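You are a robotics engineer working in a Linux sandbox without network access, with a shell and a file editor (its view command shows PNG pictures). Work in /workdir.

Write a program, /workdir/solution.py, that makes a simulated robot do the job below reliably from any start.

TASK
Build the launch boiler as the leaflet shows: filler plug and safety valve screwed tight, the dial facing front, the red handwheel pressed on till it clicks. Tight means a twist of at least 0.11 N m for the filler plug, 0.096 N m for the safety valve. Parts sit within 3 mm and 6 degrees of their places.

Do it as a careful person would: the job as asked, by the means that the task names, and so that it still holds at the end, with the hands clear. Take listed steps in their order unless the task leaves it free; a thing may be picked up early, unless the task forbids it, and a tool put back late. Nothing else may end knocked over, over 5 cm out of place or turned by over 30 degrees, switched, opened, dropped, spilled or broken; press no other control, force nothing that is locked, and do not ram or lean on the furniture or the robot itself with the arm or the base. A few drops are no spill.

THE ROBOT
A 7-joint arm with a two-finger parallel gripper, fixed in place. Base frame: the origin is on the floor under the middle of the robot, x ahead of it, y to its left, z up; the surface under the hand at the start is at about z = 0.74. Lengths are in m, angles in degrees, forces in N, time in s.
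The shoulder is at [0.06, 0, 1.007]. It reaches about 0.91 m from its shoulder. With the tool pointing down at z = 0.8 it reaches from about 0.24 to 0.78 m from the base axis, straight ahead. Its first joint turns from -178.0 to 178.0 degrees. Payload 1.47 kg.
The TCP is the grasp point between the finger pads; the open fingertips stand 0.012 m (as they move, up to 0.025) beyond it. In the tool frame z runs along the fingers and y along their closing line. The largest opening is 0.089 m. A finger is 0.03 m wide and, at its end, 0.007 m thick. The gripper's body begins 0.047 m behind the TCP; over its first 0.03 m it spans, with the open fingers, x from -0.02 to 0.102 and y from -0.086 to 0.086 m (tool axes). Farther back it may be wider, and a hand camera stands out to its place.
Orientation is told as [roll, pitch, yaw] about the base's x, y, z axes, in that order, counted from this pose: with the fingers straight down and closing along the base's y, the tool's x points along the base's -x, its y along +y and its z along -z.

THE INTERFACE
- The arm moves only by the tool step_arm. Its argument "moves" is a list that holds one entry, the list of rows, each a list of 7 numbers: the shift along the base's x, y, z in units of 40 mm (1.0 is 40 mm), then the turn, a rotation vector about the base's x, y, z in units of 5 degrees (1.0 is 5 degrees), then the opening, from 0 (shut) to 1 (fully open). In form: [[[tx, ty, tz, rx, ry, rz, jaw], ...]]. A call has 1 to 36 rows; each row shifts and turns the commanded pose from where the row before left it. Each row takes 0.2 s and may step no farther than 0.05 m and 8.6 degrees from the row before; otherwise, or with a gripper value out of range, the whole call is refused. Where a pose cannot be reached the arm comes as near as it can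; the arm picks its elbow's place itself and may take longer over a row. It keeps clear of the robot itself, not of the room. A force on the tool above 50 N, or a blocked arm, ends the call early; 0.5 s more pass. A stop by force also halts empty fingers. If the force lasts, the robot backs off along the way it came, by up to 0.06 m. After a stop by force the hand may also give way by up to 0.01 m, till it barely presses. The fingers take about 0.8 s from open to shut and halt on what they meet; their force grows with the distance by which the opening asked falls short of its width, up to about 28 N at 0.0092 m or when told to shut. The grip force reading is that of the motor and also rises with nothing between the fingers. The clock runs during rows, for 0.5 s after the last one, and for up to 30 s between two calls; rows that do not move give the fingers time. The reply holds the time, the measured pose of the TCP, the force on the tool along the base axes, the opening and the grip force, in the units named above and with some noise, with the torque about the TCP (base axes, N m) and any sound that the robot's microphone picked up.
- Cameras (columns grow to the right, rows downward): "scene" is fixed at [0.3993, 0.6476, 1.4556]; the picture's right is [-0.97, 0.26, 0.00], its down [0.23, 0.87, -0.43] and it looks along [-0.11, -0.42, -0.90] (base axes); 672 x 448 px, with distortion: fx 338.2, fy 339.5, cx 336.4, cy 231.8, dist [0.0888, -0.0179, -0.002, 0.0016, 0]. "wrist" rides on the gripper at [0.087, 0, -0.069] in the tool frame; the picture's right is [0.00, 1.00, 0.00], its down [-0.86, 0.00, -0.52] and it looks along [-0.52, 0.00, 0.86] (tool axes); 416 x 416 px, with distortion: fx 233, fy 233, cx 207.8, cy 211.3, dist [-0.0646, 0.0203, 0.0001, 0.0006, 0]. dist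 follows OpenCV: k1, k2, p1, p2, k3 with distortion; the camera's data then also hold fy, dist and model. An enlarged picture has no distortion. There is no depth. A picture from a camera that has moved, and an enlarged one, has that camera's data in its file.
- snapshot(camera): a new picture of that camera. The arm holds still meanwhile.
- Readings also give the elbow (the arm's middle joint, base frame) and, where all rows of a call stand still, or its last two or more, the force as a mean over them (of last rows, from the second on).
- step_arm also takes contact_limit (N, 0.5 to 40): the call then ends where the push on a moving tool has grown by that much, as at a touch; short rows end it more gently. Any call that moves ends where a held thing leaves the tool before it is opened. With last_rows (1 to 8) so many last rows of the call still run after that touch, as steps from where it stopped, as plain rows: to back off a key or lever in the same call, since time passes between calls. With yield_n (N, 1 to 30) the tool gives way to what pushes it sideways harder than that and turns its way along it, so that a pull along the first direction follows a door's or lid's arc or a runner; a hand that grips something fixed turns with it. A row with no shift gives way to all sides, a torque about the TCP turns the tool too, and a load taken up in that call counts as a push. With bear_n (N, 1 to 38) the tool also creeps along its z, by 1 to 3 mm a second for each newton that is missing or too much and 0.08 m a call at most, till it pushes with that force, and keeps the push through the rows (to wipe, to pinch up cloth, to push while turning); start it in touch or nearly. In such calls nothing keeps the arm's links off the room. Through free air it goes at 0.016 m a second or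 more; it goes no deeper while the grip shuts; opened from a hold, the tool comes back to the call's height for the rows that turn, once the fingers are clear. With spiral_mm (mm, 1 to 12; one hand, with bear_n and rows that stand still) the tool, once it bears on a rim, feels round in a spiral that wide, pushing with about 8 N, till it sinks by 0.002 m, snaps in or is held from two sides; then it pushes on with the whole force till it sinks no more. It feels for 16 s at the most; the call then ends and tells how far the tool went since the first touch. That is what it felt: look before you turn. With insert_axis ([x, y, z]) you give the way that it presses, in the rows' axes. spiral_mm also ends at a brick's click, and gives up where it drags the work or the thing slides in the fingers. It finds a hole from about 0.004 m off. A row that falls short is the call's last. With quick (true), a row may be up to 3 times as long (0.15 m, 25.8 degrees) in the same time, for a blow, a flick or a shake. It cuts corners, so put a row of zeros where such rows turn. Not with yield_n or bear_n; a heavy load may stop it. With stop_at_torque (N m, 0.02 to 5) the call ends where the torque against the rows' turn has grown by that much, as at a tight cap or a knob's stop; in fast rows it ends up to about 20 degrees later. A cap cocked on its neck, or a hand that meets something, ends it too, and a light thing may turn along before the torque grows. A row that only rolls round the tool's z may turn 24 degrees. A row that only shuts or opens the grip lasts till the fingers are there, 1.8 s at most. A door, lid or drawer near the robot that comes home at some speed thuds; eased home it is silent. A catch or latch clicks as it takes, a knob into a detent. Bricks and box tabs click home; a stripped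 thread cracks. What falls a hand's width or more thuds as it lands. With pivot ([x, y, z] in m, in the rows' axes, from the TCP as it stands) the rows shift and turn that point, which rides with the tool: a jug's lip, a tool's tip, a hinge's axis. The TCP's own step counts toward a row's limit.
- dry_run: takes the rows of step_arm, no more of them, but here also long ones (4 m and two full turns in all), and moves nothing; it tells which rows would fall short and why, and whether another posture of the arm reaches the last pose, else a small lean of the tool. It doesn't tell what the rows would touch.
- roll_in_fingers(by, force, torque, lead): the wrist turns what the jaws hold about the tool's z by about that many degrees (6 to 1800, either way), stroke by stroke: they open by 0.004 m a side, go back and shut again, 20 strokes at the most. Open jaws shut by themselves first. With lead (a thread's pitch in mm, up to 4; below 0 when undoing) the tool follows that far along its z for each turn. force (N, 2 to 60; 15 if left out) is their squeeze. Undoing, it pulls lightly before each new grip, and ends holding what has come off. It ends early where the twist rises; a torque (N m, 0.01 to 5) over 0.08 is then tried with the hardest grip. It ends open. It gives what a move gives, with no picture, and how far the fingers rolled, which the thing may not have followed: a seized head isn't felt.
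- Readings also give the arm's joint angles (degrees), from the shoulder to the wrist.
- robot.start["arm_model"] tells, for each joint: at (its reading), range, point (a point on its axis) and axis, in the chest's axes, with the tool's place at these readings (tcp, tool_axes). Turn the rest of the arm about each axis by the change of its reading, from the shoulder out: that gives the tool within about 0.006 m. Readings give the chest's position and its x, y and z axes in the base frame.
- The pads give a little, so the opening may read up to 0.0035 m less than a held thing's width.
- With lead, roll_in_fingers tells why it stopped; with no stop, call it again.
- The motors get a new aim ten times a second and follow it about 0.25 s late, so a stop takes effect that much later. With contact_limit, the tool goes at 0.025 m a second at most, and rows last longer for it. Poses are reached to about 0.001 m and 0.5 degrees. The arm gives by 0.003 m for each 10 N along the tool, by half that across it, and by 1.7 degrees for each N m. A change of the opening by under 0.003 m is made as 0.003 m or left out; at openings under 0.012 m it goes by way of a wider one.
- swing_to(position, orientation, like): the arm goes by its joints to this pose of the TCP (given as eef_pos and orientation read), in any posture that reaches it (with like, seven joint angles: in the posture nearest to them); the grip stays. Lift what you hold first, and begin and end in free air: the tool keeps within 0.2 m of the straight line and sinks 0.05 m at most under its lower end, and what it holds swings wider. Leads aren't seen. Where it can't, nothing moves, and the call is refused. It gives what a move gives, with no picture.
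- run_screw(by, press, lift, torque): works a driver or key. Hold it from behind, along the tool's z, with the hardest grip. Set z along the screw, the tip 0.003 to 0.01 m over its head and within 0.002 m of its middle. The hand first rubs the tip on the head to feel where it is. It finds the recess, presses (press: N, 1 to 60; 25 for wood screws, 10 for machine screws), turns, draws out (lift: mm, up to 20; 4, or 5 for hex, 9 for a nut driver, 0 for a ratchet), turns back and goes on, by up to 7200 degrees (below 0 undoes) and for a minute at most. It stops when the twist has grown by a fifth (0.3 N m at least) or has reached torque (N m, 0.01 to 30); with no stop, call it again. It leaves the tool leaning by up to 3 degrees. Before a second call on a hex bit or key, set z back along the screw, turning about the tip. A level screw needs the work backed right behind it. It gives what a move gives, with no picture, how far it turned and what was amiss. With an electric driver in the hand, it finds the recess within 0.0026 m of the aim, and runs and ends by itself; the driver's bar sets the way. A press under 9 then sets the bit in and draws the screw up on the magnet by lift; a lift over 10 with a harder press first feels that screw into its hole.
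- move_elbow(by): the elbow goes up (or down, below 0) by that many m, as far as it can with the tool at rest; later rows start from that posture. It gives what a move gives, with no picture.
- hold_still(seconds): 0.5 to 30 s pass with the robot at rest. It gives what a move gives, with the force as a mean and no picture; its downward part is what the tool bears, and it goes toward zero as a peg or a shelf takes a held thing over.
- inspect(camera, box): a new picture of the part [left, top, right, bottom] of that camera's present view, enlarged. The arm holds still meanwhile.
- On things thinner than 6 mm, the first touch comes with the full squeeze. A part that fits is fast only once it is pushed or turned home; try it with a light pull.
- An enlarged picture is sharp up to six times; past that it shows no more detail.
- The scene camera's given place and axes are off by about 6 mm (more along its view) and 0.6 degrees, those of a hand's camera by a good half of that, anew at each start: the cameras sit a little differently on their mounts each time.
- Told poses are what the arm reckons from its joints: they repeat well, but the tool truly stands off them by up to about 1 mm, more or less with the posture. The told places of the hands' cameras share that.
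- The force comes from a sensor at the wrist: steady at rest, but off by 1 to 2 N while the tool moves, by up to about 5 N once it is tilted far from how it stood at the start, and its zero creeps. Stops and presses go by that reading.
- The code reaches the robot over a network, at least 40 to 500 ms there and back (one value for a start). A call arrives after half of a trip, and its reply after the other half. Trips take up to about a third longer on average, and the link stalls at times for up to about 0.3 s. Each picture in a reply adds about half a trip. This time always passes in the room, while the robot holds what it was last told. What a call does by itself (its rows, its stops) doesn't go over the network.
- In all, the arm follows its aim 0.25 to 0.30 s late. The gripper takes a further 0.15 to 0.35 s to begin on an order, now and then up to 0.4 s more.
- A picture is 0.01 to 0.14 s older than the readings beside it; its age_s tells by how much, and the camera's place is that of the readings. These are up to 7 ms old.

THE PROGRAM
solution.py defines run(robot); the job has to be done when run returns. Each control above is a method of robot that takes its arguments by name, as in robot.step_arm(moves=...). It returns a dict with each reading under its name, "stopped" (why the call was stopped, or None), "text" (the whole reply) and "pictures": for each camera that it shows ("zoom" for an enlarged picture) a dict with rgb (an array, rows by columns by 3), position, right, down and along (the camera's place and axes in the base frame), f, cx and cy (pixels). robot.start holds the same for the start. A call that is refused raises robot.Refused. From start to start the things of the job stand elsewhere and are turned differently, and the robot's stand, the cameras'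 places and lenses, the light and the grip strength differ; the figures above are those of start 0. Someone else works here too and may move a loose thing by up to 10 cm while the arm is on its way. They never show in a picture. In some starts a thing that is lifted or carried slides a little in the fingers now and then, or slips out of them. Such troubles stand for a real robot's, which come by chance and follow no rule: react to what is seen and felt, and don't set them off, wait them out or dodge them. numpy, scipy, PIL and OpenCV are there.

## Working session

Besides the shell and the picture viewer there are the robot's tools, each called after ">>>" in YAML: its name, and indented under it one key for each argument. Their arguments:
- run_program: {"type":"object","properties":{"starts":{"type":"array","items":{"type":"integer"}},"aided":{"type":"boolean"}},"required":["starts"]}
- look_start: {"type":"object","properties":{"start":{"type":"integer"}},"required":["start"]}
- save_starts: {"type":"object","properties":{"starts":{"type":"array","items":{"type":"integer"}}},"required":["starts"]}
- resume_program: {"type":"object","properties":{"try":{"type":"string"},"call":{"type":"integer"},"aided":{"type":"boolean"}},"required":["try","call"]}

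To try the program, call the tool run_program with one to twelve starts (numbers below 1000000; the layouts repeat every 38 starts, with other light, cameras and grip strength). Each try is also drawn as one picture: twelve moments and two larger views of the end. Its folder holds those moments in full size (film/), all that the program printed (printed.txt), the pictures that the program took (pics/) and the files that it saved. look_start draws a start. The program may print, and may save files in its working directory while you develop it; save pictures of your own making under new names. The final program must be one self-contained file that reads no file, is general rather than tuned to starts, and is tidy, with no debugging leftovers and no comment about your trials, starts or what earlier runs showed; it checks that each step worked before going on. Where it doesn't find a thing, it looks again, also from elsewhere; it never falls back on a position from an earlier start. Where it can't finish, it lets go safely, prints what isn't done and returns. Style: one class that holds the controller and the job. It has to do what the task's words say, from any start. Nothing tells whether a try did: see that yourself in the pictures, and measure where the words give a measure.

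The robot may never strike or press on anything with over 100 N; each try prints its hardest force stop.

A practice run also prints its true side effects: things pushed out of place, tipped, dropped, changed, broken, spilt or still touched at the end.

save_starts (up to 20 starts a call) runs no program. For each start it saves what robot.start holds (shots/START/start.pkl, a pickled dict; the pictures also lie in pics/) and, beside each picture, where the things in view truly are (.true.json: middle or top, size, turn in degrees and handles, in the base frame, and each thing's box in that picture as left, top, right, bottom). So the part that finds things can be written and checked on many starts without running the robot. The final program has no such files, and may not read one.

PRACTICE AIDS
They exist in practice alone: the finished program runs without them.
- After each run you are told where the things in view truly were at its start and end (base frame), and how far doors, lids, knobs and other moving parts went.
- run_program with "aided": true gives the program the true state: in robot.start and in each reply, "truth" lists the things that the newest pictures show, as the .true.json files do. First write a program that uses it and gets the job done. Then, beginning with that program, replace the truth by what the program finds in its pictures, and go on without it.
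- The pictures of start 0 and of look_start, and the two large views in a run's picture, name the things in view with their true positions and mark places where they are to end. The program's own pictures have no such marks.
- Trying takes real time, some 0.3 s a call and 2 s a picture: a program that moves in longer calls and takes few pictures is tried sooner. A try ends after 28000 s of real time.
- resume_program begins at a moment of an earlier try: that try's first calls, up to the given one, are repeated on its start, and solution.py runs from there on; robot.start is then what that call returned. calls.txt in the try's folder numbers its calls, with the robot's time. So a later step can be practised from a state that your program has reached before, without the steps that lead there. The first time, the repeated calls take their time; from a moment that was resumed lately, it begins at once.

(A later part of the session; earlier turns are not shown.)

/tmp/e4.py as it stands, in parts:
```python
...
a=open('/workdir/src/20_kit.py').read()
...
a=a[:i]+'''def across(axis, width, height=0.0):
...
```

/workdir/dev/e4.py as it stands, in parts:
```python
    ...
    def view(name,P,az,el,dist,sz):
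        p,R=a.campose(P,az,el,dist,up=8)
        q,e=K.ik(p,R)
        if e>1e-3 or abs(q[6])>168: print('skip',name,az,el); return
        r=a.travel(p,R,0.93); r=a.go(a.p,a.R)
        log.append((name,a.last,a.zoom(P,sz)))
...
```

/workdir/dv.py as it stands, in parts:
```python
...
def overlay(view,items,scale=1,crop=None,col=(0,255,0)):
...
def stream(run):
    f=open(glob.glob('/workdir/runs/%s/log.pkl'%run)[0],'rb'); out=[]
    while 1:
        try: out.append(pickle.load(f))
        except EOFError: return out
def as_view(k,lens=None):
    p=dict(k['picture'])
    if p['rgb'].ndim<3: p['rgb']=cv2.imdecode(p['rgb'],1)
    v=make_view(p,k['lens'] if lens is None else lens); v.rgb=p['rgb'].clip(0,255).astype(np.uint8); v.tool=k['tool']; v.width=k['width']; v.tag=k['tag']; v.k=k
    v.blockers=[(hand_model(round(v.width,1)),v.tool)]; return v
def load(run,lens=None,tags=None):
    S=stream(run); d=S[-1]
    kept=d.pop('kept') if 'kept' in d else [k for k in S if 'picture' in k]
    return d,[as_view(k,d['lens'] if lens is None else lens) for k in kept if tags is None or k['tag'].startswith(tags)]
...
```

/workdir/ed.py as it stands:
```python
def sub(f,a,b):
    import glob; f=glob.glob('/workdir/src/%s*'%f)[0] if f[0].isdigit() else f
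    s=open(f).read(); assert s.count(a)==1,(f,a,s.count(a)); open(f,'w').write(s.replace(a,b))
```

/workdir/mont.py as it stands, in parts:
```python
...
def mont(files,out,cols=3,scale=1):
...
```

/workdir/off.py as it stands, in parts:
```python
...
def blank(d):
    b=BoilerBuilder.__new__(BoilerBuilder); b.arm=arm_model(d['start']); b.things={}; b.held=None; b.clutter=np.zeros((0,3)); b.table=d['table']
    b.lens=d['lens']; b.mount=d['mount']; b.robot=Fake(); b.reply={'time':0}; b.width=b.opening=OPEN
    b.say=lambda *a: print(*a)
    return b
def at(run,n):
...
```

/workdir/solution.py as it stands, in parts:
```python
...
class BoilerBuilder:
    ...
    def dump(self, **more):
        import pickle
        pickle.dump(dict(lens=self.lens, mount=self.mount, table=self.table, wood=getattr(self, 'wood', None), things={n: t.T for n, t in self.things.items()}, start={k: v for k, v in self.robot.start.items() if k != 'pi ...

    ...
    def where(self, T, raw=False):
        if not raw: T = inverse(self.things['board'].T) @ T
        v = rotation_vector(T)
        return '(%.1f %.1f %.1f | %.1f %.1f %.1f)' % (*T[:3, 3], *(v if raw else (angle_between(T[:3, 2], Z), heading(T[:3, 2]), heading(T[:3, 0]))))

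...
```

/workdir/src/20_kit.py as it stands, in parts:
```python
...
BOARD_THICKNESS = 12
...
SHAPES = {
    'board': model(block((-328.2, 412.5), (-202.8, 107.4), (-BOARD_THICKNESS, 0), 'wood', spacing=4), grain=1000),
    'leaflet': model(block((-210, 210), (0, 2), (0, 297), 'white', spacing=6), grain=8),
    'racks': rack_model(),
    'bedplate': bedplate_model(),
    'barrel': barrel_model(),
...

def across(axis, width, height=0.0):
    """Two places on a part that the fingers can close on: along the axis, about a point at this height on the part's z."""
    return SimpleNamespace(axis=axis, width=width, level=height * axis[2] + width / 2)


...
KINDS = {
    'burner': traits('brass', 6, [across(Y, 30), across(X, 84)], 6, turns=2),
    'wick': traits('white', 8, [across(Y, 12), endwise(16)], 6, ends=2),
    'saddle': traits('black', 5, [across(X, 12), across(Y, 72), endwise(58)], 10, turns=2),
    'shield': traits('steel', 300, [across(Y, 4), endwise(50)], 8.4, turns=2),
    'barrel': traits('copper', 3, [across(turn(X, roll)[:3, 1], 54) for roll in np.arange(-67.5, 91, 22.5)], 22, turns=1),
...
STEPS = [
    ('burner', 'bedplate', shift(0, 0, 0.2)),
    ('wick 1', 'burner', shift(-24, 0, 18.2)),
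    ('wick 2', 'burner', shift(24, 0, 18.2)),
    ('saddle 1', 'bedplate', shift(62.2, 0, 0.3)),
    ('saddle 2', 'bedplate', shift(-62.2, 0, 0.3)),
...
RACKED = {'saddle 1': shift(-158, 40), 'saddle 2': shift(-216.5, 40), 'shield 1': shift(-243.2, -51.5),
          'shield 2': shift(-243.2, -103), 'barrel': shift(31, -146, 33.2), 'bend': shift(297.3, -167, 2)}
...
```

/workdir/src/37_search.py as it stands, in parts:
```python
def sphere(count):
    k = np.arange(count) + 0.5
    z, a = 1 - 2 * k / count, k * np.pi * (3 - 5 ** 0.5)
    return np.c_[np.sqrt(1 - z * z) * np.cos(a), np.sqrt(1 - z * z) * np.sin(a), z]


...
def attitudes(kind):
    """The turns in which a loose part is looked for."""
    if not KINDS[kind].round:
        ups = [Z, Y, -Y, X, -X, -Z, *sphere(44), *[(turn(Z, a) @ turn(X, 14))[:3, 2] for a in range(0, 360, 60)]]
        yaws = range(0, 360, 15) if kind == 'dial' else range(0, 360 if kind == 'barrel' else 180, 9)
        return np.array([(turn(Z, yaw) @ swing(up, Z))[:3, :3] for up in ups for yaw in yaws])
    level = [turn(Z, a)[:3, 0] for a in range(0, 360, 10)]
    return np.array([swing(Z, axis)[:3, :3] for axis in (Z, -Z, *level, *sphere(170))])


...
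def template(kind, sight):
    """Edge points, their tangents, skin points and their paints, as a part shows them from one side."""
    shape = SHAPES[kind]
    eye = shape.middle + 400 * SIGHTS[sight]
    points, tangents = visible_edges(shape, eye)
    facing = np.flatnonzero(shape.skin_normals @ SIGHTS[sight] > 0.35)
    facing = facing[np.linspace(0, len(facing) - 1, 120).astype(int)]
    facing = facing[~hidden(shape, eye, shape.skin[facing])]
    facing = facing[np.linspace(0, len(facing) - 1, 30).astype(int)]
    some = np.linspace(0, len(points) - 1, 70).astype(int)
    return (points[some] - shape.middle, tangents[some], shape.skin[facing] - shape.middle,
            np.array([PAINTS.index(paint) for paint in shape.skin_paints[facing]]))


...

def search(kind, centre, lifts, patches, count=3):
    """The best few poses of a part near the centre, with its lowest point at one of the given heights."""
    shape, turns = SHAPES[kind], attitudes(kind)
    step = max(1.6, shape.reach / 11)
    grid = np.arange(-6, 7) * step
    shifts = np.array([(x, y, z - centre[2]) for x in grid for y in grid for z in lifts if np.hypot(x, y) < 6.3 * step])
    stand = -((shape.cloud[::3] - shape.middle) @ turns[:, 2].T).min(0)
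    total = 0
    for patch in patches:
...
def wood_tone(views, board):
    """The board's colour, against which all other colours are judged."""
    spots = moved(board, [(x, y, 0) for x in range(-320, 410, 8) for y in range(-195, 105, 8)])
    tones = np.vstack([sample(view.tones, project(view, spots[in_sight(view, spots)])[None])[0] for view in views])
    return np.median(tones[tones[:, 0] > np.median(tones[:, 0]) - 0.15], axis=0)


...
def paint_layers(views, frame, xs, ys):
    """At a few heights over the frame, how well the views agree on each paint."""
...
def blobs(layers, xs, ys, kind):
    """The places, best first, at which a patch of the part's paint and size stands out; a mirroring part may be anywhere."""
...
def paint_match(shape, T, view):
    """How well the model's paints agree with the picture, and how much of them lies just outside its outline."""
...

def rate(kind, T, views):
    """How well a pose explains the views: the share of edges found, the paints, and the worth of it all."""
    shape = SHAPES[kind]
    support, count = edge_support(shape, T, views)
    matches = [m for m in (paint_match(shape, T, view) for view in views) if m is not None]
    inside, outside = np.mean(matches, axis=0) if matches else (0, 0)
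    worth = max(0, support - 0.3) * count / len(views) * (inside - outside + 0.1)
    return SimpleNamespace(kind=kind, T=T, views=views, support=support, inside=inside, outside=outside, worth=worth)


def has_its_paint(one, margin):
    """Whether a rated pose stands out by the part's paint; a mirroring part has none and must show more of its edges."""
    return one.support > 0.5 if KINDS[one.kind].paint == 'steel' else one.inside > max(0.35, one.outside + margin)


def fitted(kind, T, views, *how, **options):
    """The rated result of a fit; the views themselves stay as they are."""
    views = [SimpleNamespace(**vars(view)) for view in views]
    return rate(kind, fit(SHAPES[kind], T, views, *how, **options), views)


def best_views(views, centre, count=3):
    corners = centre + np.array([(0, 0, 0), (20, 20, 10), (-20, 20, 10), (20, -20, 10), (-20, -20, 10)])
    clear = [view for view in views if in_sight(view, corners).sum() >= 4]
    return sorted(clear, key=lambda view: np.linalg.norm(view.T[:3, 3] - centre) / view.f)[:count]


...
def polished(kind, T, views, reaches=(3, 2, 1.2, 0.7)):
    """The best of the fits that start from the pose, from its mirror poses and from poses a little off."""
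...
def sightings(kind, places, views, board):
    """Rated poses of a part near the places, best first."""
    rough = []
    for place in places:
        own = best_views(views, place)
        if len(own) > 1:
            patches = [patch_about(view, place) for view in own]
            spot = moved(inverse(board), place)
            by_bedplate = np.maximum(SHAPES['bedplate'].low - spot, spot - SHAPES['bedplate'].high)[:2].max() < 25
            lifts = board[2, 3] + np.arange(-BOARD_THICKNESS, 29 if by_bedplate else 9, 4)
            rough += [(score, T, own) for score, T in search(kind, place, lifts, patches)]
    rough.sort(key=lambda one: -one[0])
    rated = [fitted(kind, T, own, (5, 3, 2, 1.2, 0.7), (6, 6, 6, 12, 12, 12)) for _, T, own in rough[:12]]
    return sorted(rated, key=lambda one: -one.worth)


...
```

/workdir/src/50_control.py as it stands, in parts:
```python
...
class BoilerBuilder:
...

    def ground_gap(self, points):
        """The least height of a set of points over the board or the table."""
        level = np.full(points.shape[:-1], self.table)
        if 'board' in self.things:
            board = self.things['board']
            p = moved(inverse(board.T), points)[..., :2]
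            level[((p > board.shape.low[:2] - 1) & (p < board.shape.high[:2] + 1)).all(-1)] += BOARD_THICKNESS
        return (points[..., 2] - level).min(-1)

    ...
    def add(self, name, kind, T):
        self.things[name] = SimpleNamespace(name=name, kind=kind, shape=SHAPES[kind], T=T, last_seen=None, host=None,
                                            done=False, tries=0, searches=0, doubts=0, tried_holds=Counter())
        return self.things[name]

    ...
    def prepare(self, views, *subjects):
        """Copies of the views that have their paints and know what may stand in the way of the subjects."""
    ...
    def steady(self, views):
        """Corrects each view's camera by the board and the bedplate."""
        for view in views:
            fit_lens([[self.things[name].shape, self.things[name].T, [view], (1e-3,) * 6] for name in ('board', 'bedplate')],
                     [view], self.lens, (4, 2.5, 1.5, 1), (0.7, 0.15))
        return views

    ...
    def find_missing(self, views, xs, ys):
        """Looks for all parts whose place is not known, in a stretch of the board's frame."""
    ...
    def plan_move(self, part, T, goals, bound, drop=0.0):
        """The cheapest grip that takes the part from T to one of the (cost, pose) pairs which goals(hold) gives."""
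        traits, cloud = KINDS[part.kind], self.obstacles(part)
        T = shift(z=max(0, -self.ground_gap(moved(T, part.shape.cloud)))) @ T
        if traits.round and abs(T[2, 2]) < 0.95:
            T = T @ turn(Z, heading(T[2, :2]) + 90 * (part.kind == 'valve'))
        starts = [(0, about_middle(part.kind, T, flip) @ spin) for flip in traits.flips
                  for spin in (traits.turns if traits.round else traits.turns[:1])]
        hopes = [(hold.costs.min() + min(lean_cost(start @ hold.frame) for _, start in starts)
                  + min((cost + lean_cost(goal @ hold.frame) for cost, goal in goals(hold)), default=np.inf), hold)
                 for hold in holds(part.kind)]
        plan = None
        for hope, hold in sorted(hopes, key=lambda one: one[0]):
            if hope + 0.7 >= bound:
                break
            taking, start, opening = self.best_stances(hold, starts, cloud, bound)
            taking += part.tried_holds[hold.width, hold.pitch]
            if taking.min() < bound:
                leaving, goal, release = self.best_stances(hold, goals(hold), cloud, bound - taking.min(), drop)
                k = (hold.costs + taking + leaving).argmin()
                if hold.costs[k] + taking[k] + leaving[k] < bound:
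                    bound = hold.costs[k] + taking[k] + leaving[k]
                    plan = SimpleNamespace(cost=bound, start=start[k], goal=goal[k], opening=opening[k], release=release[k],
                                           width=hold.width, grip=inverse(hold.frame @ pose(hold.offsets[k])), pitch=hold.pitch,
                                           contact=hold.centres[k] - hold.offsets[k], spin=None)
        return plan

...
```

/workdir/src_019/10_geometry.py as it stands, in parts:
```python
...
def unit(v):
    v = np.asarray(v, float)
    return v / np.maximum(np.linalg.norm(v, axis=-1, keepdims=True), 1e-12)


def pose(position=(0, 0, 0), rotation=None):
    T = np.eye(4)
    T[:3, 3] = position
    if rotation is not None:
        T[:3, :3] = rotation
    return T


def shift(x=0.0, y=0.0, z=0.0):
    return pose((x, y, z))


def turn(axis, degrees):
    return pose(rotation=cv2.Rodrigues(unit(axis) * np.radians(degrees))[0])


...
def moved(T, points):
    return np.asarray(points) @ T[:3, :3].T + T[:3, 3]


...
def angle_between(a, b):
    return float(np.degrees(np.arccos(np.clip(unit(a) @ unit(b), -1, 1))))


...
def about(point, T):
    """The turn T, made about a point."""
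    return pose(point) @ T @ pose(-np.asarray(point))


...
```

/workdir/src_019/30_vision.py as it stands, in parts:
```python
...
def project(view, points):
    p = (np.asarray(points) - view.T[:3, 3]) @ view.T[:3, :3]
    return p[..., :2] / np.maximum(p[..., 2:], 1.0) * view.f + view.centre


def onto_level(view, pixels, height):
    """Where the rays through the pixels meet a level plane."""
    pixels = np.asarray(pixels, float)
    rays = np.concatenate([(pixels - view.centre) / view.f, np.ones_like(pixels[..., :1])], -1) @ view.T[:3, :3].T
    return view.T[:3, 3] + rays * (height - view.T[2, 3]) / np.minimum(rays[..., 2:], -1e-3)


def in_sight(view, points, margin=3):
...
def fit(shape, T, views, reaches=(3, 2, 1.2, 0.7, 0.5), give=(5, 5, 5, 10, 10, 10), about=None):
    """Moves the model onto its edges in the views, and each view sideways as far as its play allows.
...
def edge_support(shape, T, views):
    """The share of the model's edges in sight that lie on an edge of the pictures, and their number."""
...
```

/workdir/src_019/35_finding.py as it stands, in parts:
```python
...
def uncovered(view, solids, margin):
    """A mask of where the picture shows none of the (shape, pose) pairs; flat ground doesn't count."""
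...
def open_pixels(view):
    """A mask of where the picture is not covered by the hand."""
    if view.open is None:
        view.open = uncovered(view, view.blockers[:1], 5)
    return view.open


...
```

View /workdir/v/a.png

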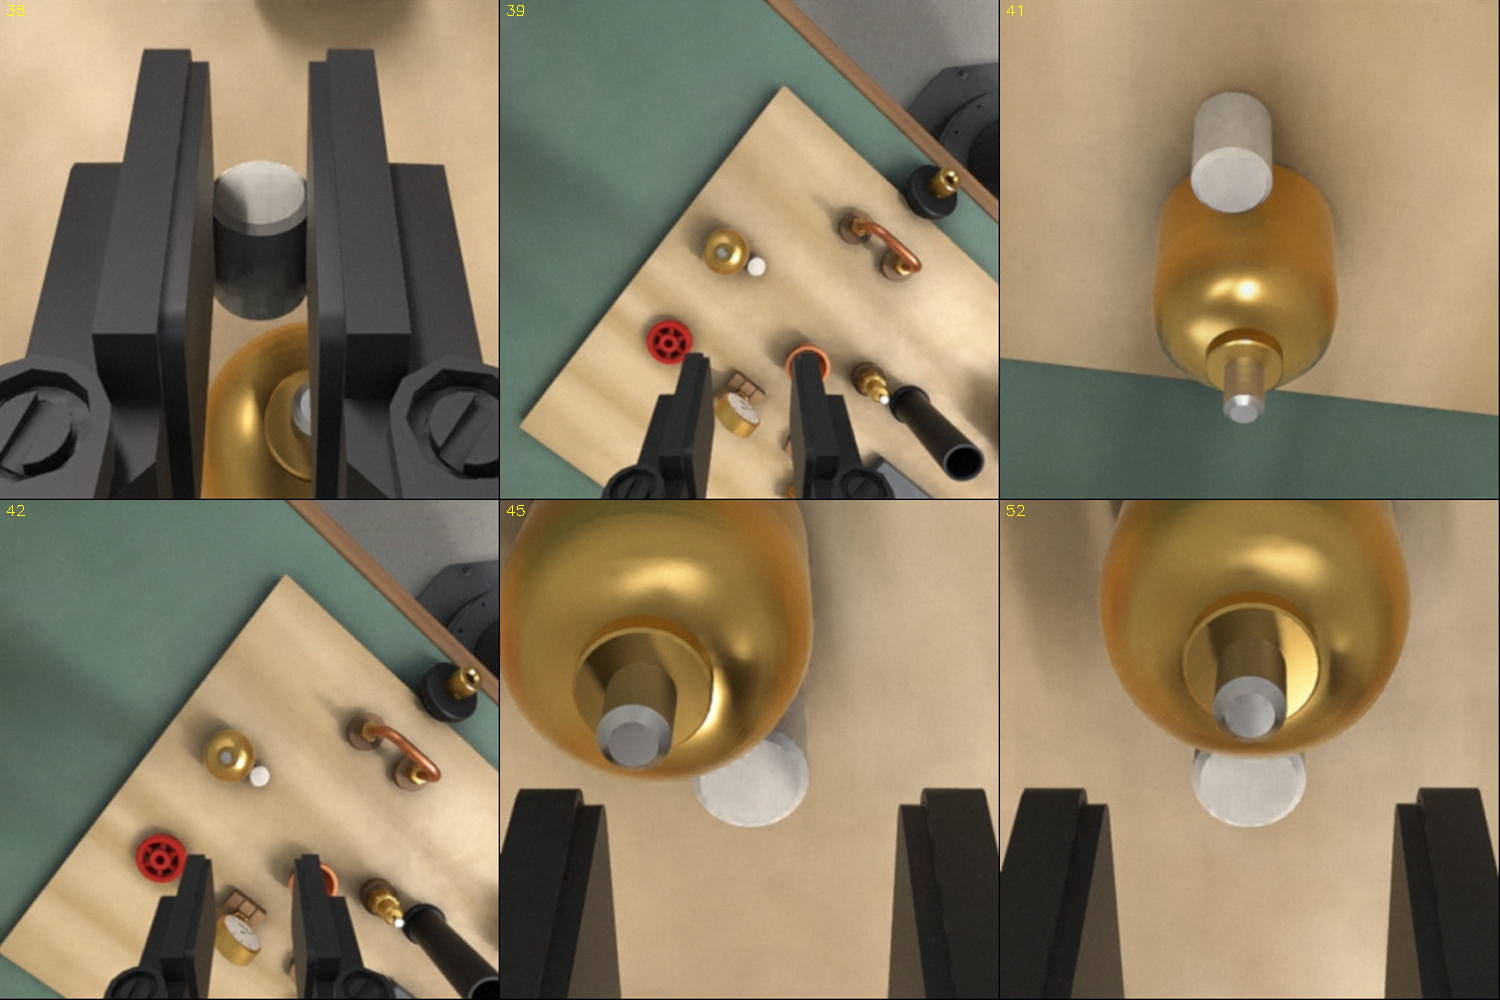

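```bash
cd /workdir && cat >> off.py <<'E'
def swept(run):
    "builder and survey views of a run"
    S=stream(run); d=S[-1]; b=blank(d); ks=[k for k in S if 'picture' in k and k['tag']=='sweep'][:12]
    for name in ('board','bedplate'): b.add(name,name,ks[0]['things'][name])
    vs=[as_view(k,d['lens']) for k in ks]; b.wide=vs[1::2]; vs=vs[::2]
    b.wood=wood_tone(vs,b.things['board'].T); b.add('leaflet','leaflet',d['things']['leaflet']); b.add('racks','racks',b.things['board'].T)
    for name,_,_ in STEPS: b.add(name,name.rstrip(' 12'),b.things['board'].T@RACKED[name] if name in RACKED else None)
    b.tool=ks[-1]['tool']
    return b,b.steady(vs)
E
cat > t33.py <<'E'
from off import *
b,vs=swept('020_start146'); B=b.things['board'].T
views=b.prepare(vs); xs,ys=np.arange(-440,500,2.),np.arange(-242,215,2.)
known=[(t.shape,t.T) for t in b.things.values() if t.T is not None and t.kind not in ('board','racks')]
masked = [SimpleNamespace(**{**vars(view), 'open': uncovered(view, known, 3) & open_pixels(view)}) for view in views]
L=paint_layers(masked,B,xs,ys); bl=blobs(L,xs,ys,'dome'); print(bl[:24].tolist())
for one in sightings('dome',moved(B,bl[:12]),views,B): print(b.where(one.T),'%.2f %.2f %.2f w%.1f'%(one.support,one.inside,one.outside,one.worth))
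print()
T=B@shift(378,-122,0)
for one in sightings('dome',[T[:3,3]+(0,0,15)],views,B): print(b.where(one.T),'%.2f %.2f %.2f w%.1f'%(one.support,one.inside,one.outside,one.worth))
own=best_views(views,T[:3,3])
ims=[overlay(v,[],crop=(T[:3,3],50,400)) for v in own]+[overlay(v,[(SHAPES['dome'],sightings('dome',[T[:3,3]+(0,0,15)],views,B)[0].T)],crop=(T[:3,3],50,400)) for v in own]
mont(ims,'v/a.png',len(own))
E
python3 t33.py
```

```text
[[372.0, -98.0, -5.0], [-252.0, 6.0, 19.0], [-282.0, 116.0, 19.0], [-256.0, 74.0, 19.0], [-376.0, 40.0, -5.0], [216.0, 10.0, 7.0], [296.0, -22.0, 19.0], [294.0, -222.0, 7.0], [-374.0, 186.0, 19.0], [236.0, -90.0, 19.0], [-372.0, 92.0, 7.0], [-440.0, 48.0, 19.0], [-304.0, 8.0, -5.0], [-32.0, -114.0, 7.0], [70.0, -118.0, -5.0], [84.0, -112.0, 19.0], [-56.0, -242.0, -5.0], [-6.0, -118.0, -5.0], [-62.0, 76.0, 7.0], [276.0, -164.0, -5.0], [-116.0, -242.0, -5.0], [-58.0, -120.0, -5.0], [498.0, -242.0, -5.0], [-282.0, -242.0, -5.0]]
(-252.7 64.5 9.3 | 69.0 115.7 31.7) 0.43 0.93 0.58 w8.4
(-439.4 38.4 10.0 | 80.0 94.1 10.5) 0.34 0.97 0.73 w2.2
(-371.8 75.9 8.5 | 80.2 101.7 17.6) 0.34 0.94 0.81 w1.7
(-376.5 110.5 12.5 | 112.7 -101.1 -43.3) 0.34 0.97 0.91 w1.0
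(-255.1 73.4 23.0 | 155.0 108.4 -16.4) 0.31 0.93 0.57 w1.0
(-273.4 104.3 9.3 | 63.6 -62.7 35.2) 0.32 0.92 0.66 w0.8
(-378.2 73.1 9.4 | 116.4 -86.3 -14.4) 0.31 0.98 0.87 w0.2
(-384.1 85.1 27.4 | 118.7 25.3 162.1) 0.28 0.92 0.71 w0.0
(-383.2 28.9 2.2 | 92.5 74.2 -20.1) 0.30 0.98 0.68 w0.0
(-392.6 175.2 24.0 | 119.7 16.7 160.4) 0.29 0.98 0.90 w0.0
(-363.6 40.4 1.5 | 90.5 178.2 88.6) 0.26 0.97 0.52 w0.0
(-418.9 56.1 13.9 | 87.0 -163.6 101.3) 0.29 0.95 0.78 w0.0

(369.3 -97.6 22.0 | 149.6 -49.5 28.0) 0.38 0.76 0.18 w8.6
(374.8 -96.4 18.8 | 143.9 -108.7 -75.0) 0.26 0.74 0.14 w0.0
(370.2 -91.5 11.4 | 114.7 -84.2 -11.8) 0.24 0.74 0.09 w0.0
```

View /workdir/v/a.png

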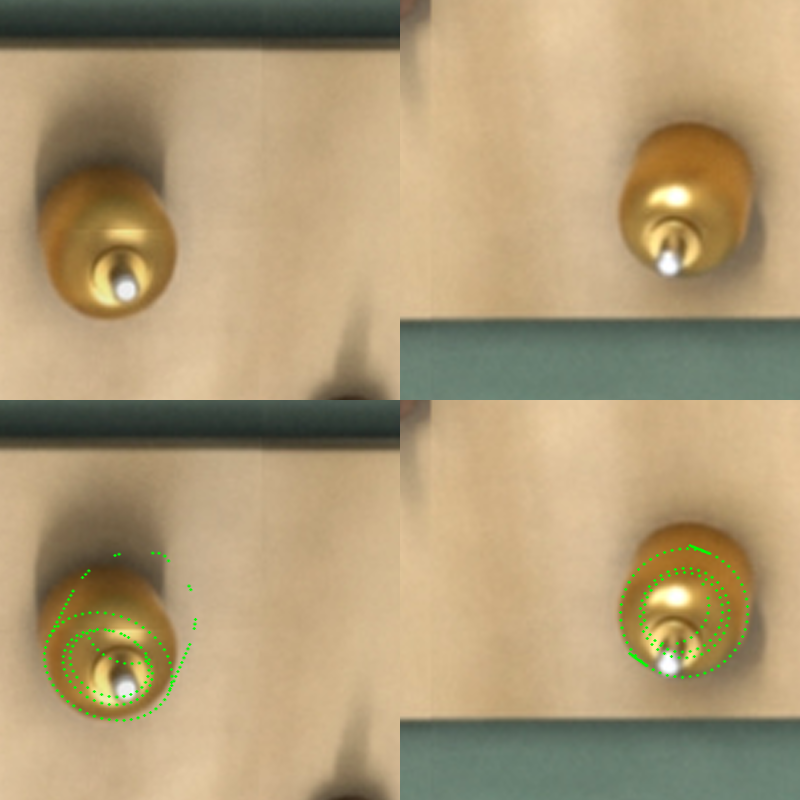

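```bash
cd /workdir && cp -r src src_020 && cat ed.py && cat > t34.py <<'E'
# gather pictures in which a shield stands at a known place
from off import *
out=[]
for r in sorted(glob.glob('runs/019_*'))+sorted(glob.glob('runs/020_*')):
    run=r[5:]
    try: S=stream(run)
    except Exception as e: print(run,e); continue
    d=S[-1]
    if 'lens' not in d or 'picture' in d: continue
    log=open(r+'/log.txt').read()
    if 'shield 1 slipped' in log or 'shield 2 slipped' in log or run=='020_start149': continue
    ks=[k for k in S if 'picture' in k and k['tag']!='cal']
    B=d['things']['board']
    for k in ks:
        th=dict(k['things'])
        if k['tag']=='sweep':
            for n in RACKED: th[n]=B@RACKED[n]
        if k['held']: th[k['held'][0]]=k['tool']@k['held'][1]
        if k['tag']=='sweep' or k['tag'].startswith(('shield','saddle')) or k['n']%9==0:
            out.append((run,k['n'],d['lens'],k,th))
print(len(out)); pickle.dump(out,open('/tmp/shv.pkl','wb'))
E
python3 t34.py; ls -la /tmp/shv.pkl; df -h /tmp | tail -1; free -g | head -2
```

```text
def sub(f,a,b):
    import glob; f=glob.glob('/workdir/src/%s*'%f)[0] if f[0].isdigit() else f
    s=open(f).read(); assert s.count(a)==1,(f,a,s.count(a)); open(f,'w').write(s.replace(a,b))
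1228
-rw-r--r-- 1 agent agent 125367954 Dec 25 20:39 /tmp/shv.pkl
/dev/vda        252G  6.4G   75G   8% /
               total        used        free      shared  buff/cache   available
Mem:               3           0           2           0           0           3
```

```bash
cd /workdir && cat > hole.py <<'E'
HOLES = np.array([(x, 0, 32 if x % 18 else 18) for x in range(-36, 37, 9)], float)
def specks(view, blur):
    """Pixels at which a small patch of edges stands alone on smooth ground; the blur is its radius in pixels."""
    tones = cv2.GaussianBlur(view.tones / np.float32(4096), (0, 0), max(0.3, blur / 8))
    gx, gy = (cv2.Sobel(tones, -1, *order, scale=0.25) for order in ((1, 0), (0, 1)))
    strength = (gx * gx + gy * gy).sum(2) * max(1, blur / 5) ** 2
    edges = strength / (strength + 0.07 ** 2) * (open_pixels(view) > 0)
    peaks = cv2.GaussianBlur(edges, (0, 0), blur) - cv2.GaussianBlur(edges, (0, 0), 1.7 * blur)
    size = 2 * round(blur) + 1
    rows, columns = np.nonzero((peaks > 0.02) & (peaks >= cv2.dilate(peaks, np.ones((size, size)))))
    return np.c_[columns, rows].astype(float), peaks
def zigzags(points, blur):
    """Runs of six to nine points that go zigzag in even steps."""
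    if len(points) < 8: return []
    tree, runs = cKDTree(points), set()
    for a, near in enumerate(tree.query(points, 7)[1]):
        for b in near[1:]:
            for c in near[1:]:
                u, v = points[c] - points[a], points[b] - (points[a] + points[c]) / 2
                area = abs(u[0] * v[1] - u[1] * v[0])
                if b == c or not 8 * blur ** 2 < area < 110 * blur ** 2: continue
                run = [a, b, c]
                while len(run) < 9:
                    gap, nxt = tree.query(points[run[-2]] + points[run[-1]] - points[run[-3]])
                    if gap > 1.1 * blur or nxt in run: break
                    run.append(nxt)
                if len(run) > 5: runs.add(tuple(run if run[0] < run[-1] else run[::-1]))
    runs = [run for run in runs if not any(set(run) < set(other) for other in runs)]
    return [points[list(run)] for run in sorted(runs, key=len, reverse=True)]
def shield_poses(view, level):
    distance = np.linalg.norm(onto_level(view, view.size / 2, level) - view.T[:3, 3])
    blur = 2.3 * view.f / min(distance, 600)
    K = np.array([[view.f, 0, view.centre[0]], [0, view.f, view.centre[1]], [0, 0, 1]])
    poses = []
    for run in zigzags(specks(view, blur)[0], blur):
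        for first in range(10 - len(run)):
            _, turns, shifts, errors = cv2.solvePnPGeneric(HOLES[first:first + len(run)], run, K, None, flags=cv2.SOLVEPNP_IPPE)
            for r, t, e in zip(turns, shifts, errors.ravel()):
                T = view.T @ pose(t.ravel(), cv2.Rodrigues(r)[0])
                if e < 0.5 * blur and -60 < moved(T, (0, 0, 25))[2] - level < 140: poses.append((len(run), T))
    return poses
E
cat > t35.py <<'E'
from off import *
exec(open('hole.py').read())
D=pickle.load(open('/tmp/shv.pkl','rb')); sh=SHAPES['shield']; res=[]; t0=time.time(); nf=[]
for i,(run,n,lens,k,th) in enumerate(D):
    v=as_view(k,lens)
    if v.f<300: continue
    v.blockers+=[(SHAPES[a.rstrip(' 12')],T) for a,T in th.items() if T is not None and a not in('board','racks','bedplate')]
    P=shield_poses(v,th['board'][2,3]+15); good=0
    for name in ('shield 1','shield 2'):
        T=th[name]; p=moved(T,HOLES); ray=unit(v.T[:3,3]-p[4]); side=np.sign(ray@T[:3,1])
        seen=in_sight(v,moved(T,HOLES+(0,2.5*side,0))).sum(); ang=angle_between(ray,side*T[:3,1])
        errs=[(min(np.linalg.norm(moved(Q,sh.cloud[::40])-moved(T@s,sh.cloud[::40]),axis=1).mean() for s in KINDS['shield'].turns),m) for m,Q in P]
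        pix=[min(np.linalg.norm(project(v,moved(Q,HOLES))-project(v,moved(T@s,HOLES)),axis=1).mean() for s in KINDS['shield'].turns)*np.linalg.norm(v.T[:3,3]-p[4])/v.f for m,Q in P]
        if seen>=7: res.append((i,ang,seen,min(errs,default=(99,0))[0],min(pix,default=99),len(P),k['tag']=='sweep'))
    nf.append(len(P))
res=np.array(res); pickle.dump(res,open('/tmp/res.pkl','wb')); print(time.time()-t0,len(nf),np.mean(nf),np.max(nf))
for sw in (0,1):
  for lo,hi in ((0,45),(45,55),(55,62),(62,68),(68,74),(74,80)):
    r=res[(res[:,1]>lo)&(res[:,1]<=hi)&(res[:,6]==sw)]
    if len(r): print(sw,lo,hi,len(r),'pix<4: %.2f'%(r[:,4]<4).mean(),'err<15 %.2f'%(r[:,3]<15).mean(),'med err %.1f'%np.median(r[:,3]))
E
python3 t35.py
```

```text
169.72344088554382 985 42.8761421319797 292
0 0 45 2 pix<4: 1.00 err<15 1.00 med err 4.5
0 45 55 51 pix<4: 0.80 err<15 0.67 med err 4.6
0 55 62 61 pix<4: 0.85 err<15 0.84 med err 5.3
0 62 68 76 pix<4: 0.53 err<15 0.51 med err 14.2
0 68 74 74 pix<4: 0.26 err<15 0.38 med err 27.4
0 74 80 48 pix<4: 0.06 err<15 0.17 med err 50.6
1 74 80 14 pix<4: 0.00 err<15 0.07 med err 82.0
```

```bash
cd /workdir && cat > t36.py <<'E'
from off import *
exec(open('hole.py').read())
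D=pickle.load(open('/tmp/shv.pkl','rb')); res=pickle.load(open('/tmp/res.pkl','rb'))
r=res[(res[:,1]<66)&(res[:,4]>4)]; ims=[]
for row in r[::max(1,len(r)//12)][:12]:
    run,n,lens,k,th=D[int(row[0])]; v=as_view(k,lens); level=th['board'][2,3]+15
    distance = np.linalg.norm(onto_level(v, v.size / 2, level) - v.T[:3, 3]); blur = 2.3 * v.f / min(distance, 600)
    pts,_=specks(v,blur); s=400/max(v.size); im=overlay(v,[],scale=s)
    for p in pts: cv2.circle(im,tuple((p*s).astype(int)),max(1,int(blur*s)),(0,255,0),1)
    cv2.putText(im,'%s %d a%.0f'%(run[4:],n,row[1]),(5,15),0,0.5,(0,255,255),1); ims.append(im)
mont(ims,'v/a.png',4)
E
python3 t36.py
```

```text
(no output)
```

View /workdir/v/a.png

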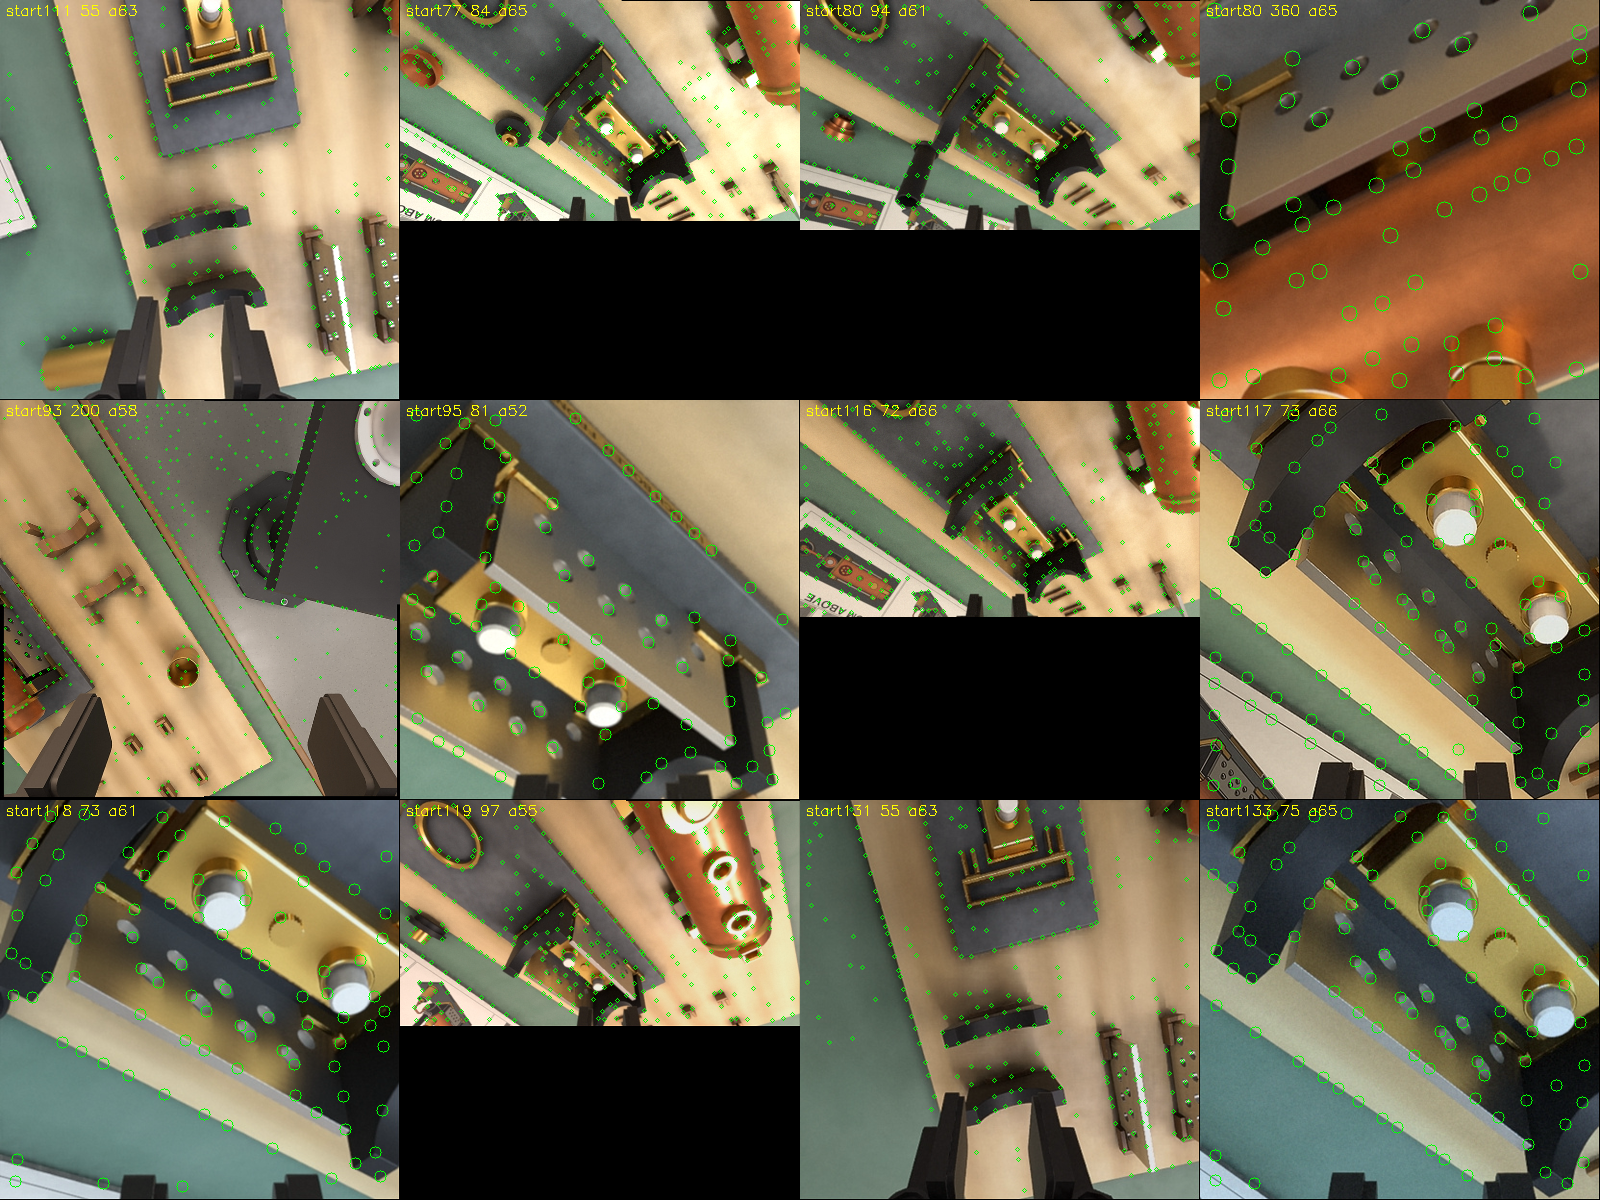

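```bash
cd /workdir && python3 - <<'E'
s=open('hole.py').read()
a=s.index('def specks'); b=s.index('def zigzags')
s=s[:a]+'''def specks(view, blur):
    """Pixels round which edges run in all directions, as they do round a hole; the blur is its radius in pixels."""
    tones = cv2.GaussianBlur(view.tones / np.float32(4096), (0, 0), max(0.3, blur / 8))
    gx, gy = (cv2.Sobel(tones, -1, *order, scale=max(1, blur / 5) / 4) for order in ((1, 0), (0, 1)))
    xx, xy, yy = (gx * gx).sum(2), (gx * gy).sum(2), (gy * gy).sum(2)
    weight = (open_pixels(view) > 0) / (xx + yy + np.float32(CC ** 2))
    xx, xy, yy = (cv2.GaussianBlur(part * weight, (0, 0), blur) for part in (xx, xy, yy))
    peaks = xx + yy - np.hypot(xx - yy, 2 * xy)
    size = 2 * round(blur) + 1
    rows, columns = np.nonzero((peaks > TH) & (peaks >= cv2.dilate(peaks, np.ones((size, size)))))
    return np.c_[columns, rows].astype(float), peaks
import os
CC,TH,BL=[float(x) for x in os.environ.get('P','0.07,0.05,2.3').split(',')]
'''+s[b:].replace('2.3 * view.f','BL * view.f')
open('hole.py','w').write(s)
E
sed -i 's/^for i,(run,n,lens,k,th) in enumerate(D):/keep=set(pickle.load(open("\/tmp\/res0.pkl","rb"))[:,0].astype(int))\nfor i,(run,n,lens,k,th) in enumerate(D):\n    if i not in keep: continue/' t35.py; python3 -c "
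import pickle; r=pickle.load(open('/tmp/res.pkl','rb')); pickle.dump(r[r[:,1]<68],open('/tmp/res0.pkl','wb'))"
export OMP_NUM_THREADS=1; (P=0.07,0.05,2.3 python3 t35.py >/tmp/a1; P=0.07,0.05,2.8 python3 t35.py >/tmp/a2) & (P=0.12,0.03,2.3 python3 t35.py >/tmp/a3;  P=0.07,0.05,1.9 python3 t35.py >/tmp/a4); wait; head -5 /tmp/a[1-4]
```

```text
==> /tmp/a1 <==
25.22338104248047 153 40.58169934640523 208
0 0 45 2 pix<4: 0.00 err<15 1.00 med err 5.5
0 45 55 51 pix<4: 0.59 err<15 0.69 med err 4.9
0 55 62 61 pix<4: 0.59 err<15 0.69 med err 5.7
0 62 68 76 pix<4: 0.45 err<15 0.42 med err 26.0

==> /tmp/a2 <==
16.781508684158325 153 20.287581699346404 88
0 0 45 2 pix<4: 0.00 err<15 0.50 med err 27.4
0 45 55 51 pix<4: 0.51 err<15 0.53 med err 12.4
0 55 62 61 pix<4: 0.49 err<15 0.59 med err 8.6
0 62 68 76 pix<4: 0.37 err<15 0.37 med err 59.6

==> /tmp/a3 <==
18.96763014793396 153 25.601307189542485 123
0 0 45 2 pix<4: 0.50 err<15 1.00 med err 5.4
0 45 55 51 pix<4: 0.73 err<15 0.63 med err 4.7
0 55 62 61 pix<4: 0.70 err<15 0.77 med err 4.9
0 62 68 76 pix<4: 0.49 err<15 0.47 med err 22.6

==> /tmp/a4 <==
32.66214394569397 153 54.50326797385621 215
0 0 45 2 pix<4: 0.00 err<15 0.50 med err 15.1
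0 45 55 51 pix<4: 0.41 err<15 0.45 med err 21.6
0 55 62 61 pix<4: 0.52 err<15 0.69 med err 7.2
0 62 68 76 pix<4: 0.42 err<15 0.39 med err 25.8
```

```bash
cd /workdir && cat > t37.py <<'E'
from off import *
D=pickle.load(open('/tmp/shv.pkl','rb')); sh=SHAPES['shield']
rim=(abs(sh.points[:,0])<45)&(abs(sh.points[:,2]-25)<20)
RIMS=SimpleNamespace(**{**vars(sh),'points':sh.points[rim],'tangents':sh.tangents[rim],'rounds':[]})
flip=about(sh.middle,turn(Y,180)); res=[]
for i,(run,n,lens,k,th) in enumerate(D):
    if not k['tag'].startswith(('shield','sweep')) or k['held']: continue
    v=as_view(k,lens)
    if v.f<300: continue
    for name in ('shield 1','shield 2'):
        v.blockers=v.blockers[:1]+[(SHAPES[a.rstrip(' 12')],T) for a,T in th.items() if T is not None and a not in('board','racks','bedplate',name)]
        T=th[name]; ray=unit(v.T[:3,3]-moved(T,sh.middle)); ang=np.degrees(np.arccos(abs(ray@T[:3,1])))
        if ang>82 or in_sight(v,moved(T,sh.cloud[::30])).mean()<0.7: continue
        T=fit(sh,T,[v],(2,1.2,0.7),(1.5,1.5,1.5,2,2,2))
        a,c=edge_support(RIMS,T,[v]); b,_=edge_support(RIMS,T@flip,[v])
        res.append((ang,a,b,c,edge_support(sh,T,[v])[0],np.linalg.norm(v.T[:3,3]-T[:3,3])/v.f))
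res=np.array(res)
for lo,hi in ((0,50),(50,58),(58,64),(64,70),(70,76),(76,82)):
    r=res[(res[:,0]>lo)&(res[:,0]<=hi)]
    if len(r): print(lo,hi,len(r),'in',np.percentile(r[:,1],[0,10,50]),'out',np.percentile(r[:,2],[50,90,100]),'diff',np.percentile(r[:,1]-r[:,2],[0,10,50]),'n',np.median(r[:,3]),'s',np.percentile(r[:,4],[0,10,50]))
E
python3 t37.py
```

```text
0 50 15 in [0.43 0.57 0.87] out [0.19 0.23 0.24] diff [0.28 0.4  0.76] n 126.0 s [0.59 0.68 0.78]
50 58 50 in [0.09 0.49 0.76] out [0.17 0.25 0.3 ] diff [-0.14  0.3   0.61] n 126.0 s [0.42 0.69 0.77]
58 64 29 in [0.39 0.45 0.86] out [0.18 0.27 0.32] diff [0.16 0.26 0.63] n 126.0 s [0.52 0.63 0.77]
64 70 51 in [0.01 0.52 0.67] out [0.2  0.29 0.38] diff [-0.21  0.24  0.49] n 126.0 s [0.4  0.51 0.77]
70 76 18 in [0.13 0.52 0.79] out [0.22 0.3  0.33] diff [-0.09  0.3   0.54] n 126.0 s [0.23 0.67 0.81]
76 82 62 in [0.15 0.36 0.49] out [0.25 0.36 0.54] diff [-0.19  0.01  0.24] n 112.0 s [0.33 0.45 0.71]
```

```bash
cd /workdir && cat > p1.py <<'E'
from ed import sub
# the part's own ground level
sub('50','''    def ground_gap(self, points):
        """The least height of a set of points over the board or the table."""''','''    def ground_gap(self, points, rim=1.0):
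        """The least height of a set of points over the table, or over the board with a rim round it."""''')
sub('50','board.shape.low[:2] - 1) & (p < board.shape.high[:2] + 1))','board.shape.low[:2] - rim) & (p < board.shape.high[:2] + rim))')
sub('50','T = shift(z=max(0, -self.ground_gap(moved(T, part.shape.cloud)))) @ T','T = shift(z=np.clip(-self.ground_gap(moved(T, part.shape.cloud), -3), 0, 2)) @ T')
# holes
sub('20','''def across(axis''','''# The rims of a shield's holes.
RIMS = (abs(SHAPES['shield'].points - SHAPES['shield'].middle) < (45, 3, 20)).all(1)
HOLES = SimpleNamespace(**{**vars(SHAPES['shield']), 'rounds': [], 'points': SHAPES['shield'].points[RIMS],
                           'tangents': SHAPES['shield'].tangents[RIMS]})


def across(axis''')
sub('37','''def rate(kind''','''def hole_match(shape, T, view):
    """A shield mirrors what is round it and is known by its holes: how well they show, and how well those of one upside down."""
    support, count = edge_support(HOLES, T, [view])
    if count < 40 or abs(unit(view.T[:3, 3] - moved(T, shape.middle)) @ T[:3, 1]) < 0.28:
        return None
    return support, 0.12 + edge_support(HOLES, T @ about(shape.middle, turn(Y, 180)), [view])[0]


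def rate(kind''')
sub('37','''    matches = [m for m in (paint_match(shape, T, view) for view in views) if m is not None]''','''    match = hole_match if kind == 'shield' else paint_match
    matches = [m for m in (match(shape, T, view) for view in views) if m is not None]''')
sub('37','''    """Whether a rated pose stands out by the part's paint; a mirroring part has none and must show more of its edges."""
    return one.support > 0.5 if KINDS[one.kind].paint == 'steel' else one.inside > max(0.35, one.outside + margin)''','''    """Whether a rated pose stands out by the part's paint."""
    return one.inside > max(0.35, one.outside + margin)''')
sub('37','''        ups = [Z, Y, -Y, X, -X, -Z, *sphere(44), *[(turn(Z, a) @ turn(X, 14))[:3, 2] for a in range(0, 360, 60)]]
''','''        on_edges = [turn(axis, a)[:3, :3] @ up for axis, up in ((X, Z), (Y, Z), (Z, X)) for a in range(0, 360, 15)]
        ups = [*np.unique(np.round(on_edges, 6), axis=0), *(up for up in sphere(70) if min(abs(up)) > 0.16)]
''')
sub('37','''            lifts = board[2, 3] + np.arange(-BOARD_THICKNESS, 29 if by_bedplate else 9, 4)
            rough += [(score, T, own) for score, T in search(kind, place, lifts, patches)]
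    rough.sort(key=lambda one: -one[0])
    rated = [fitted(kind, T, own, (5, 3, 2, 1.2, 0.7), (6, 6, 6, 12, 12, 12)) for _, T, own in rough[:12]]
''','''            highest, step = ((36, 72), 6) if kind == 'shield' else ((8, 28), 4)
            lifts = board[2, 3] + np.arange(-BOARD_THICKNESS, highest[by_bedplate] + 1, step)
            found = search(kind, place, lifts, patches, 3 if len(places) > 1 else 8)
            rough += [(score + 0.3 * (rank == 0), T, own) for rank, (score, T) in enumerate(found)]
    rough.sort(key=lambda one: -one[0])
    rated = [fitted(kind, T, own, (5, 3, 2, 1.2, 0.7), (6, 6, 6, 12, 12, 12)) for _, T, own in rough[:28]]
''')
sub('37',"spot - SHAPES['bedplate'].high)[:2].max() < 25","spot - SHAPES['bedplate'].high)[:2].max() < 25")
sub('37',"highest[by_bedplate]","highest[int(by_bedplate)]")
sub('37','patches, count=3):','patches, count):')
E
python3 p1.py && cat > t38.py <<'E'
from off import *
def local(run,ns,xy,name):
    b=at(run,ns[0]); b.things[name].T=None; vs=b.steady([b.view(n) for n in ns]); t0=time.time()
    b.find_missing(vs,(xy[0]-150,xy[0]+150),(xy[1]-150,xy[1]+150)); print(run,ns,'%.0fs'%(time.time()-t0))
    T=b.things[name].T
    return [overlay(v,[(SHAPES['shield'],T)] if T is not None else [],crop=(moved(b.things['board'].T,(*xy,30)),110,400)) for v in vs]
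def loc(run,ns,name):
    b=at(run,ns[-1]); p=b.things[name]; views=b.prepare([b.view(n) for n in ns],p); t0=time.time()
    for v in views: v.play=0.6
    one = fitted(p.kind, p.T, views, (4, 3, 2, 1.2, 0.7)); print('first',b.where(one.T),'%.2f %.2f %.2f'%(one.support,one.inside,one.outside))
    rivals = [one] + sightings(p.kind, [moved(p.T,p.shape.middle)], views, b.things['board'].T)[:1]
    one = max((polished(p.kind, r.T, views) for r in rivals), key=lambda one: one.worth); print('best',b.where(one.T),'%.2f %.2f %.2f'%(one.support,one.inside,one.outside),'%.0fs'%(time.time()-t0))
    return [overlay(v,[(p.shape,one.T)],scale=400/max(v.size)) for v in one.views]
ims=local('020_start115',[90,91,92],(-160,-57),'shield 2')+local('020_start115',[119,120,121],(96,-10),'shield 2')+local('020_start149',[95,96,97],(90,10),'shield 1')
ims+=loc('020_start149',[72,73],'shield 1')+loc('020_start115',[113,114],'shield 2')+loc('020_start115',[117,118],'shield 2')
mont(ims,'v/a.png',5)
print(len(attitudes('shield')))
E
python3 t38.py
```

```text
found shield (-160.7 -56.9 1.8 | 89.8 29.1 119.1) s0.78 i0.60 o0.21
020_start115 [90, 91, 92] 41s
020_start115 [119, 120, 121] 96s
020_start149 [95, 96, 97] 87s
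first (-241.1 -47.5 -4.7 | 0.9 -96.8 -0.1) 0.74 0.12 0.37
best (-242.3 -52.4 50.2 | 178.7 89.3 -0.1) 0.78 0.28 0.25 2s
first (73.8 -25.3 58.3 | 91.5 90.9 176.9) 0.40 0.31 0.37
best (49.1 41.2 14.7 | 49.4 -12.6 171.2) 0.39 0.00 0.00 3s
first (83.3 -25.8 75.6 | 97.5 99.4 -178.4) 0.42 0.21 0.36
best (72.0 22.8 72.1 | 81.5 -79.4 -178.2) 0.43 0.26 0.32 3s
2040
```

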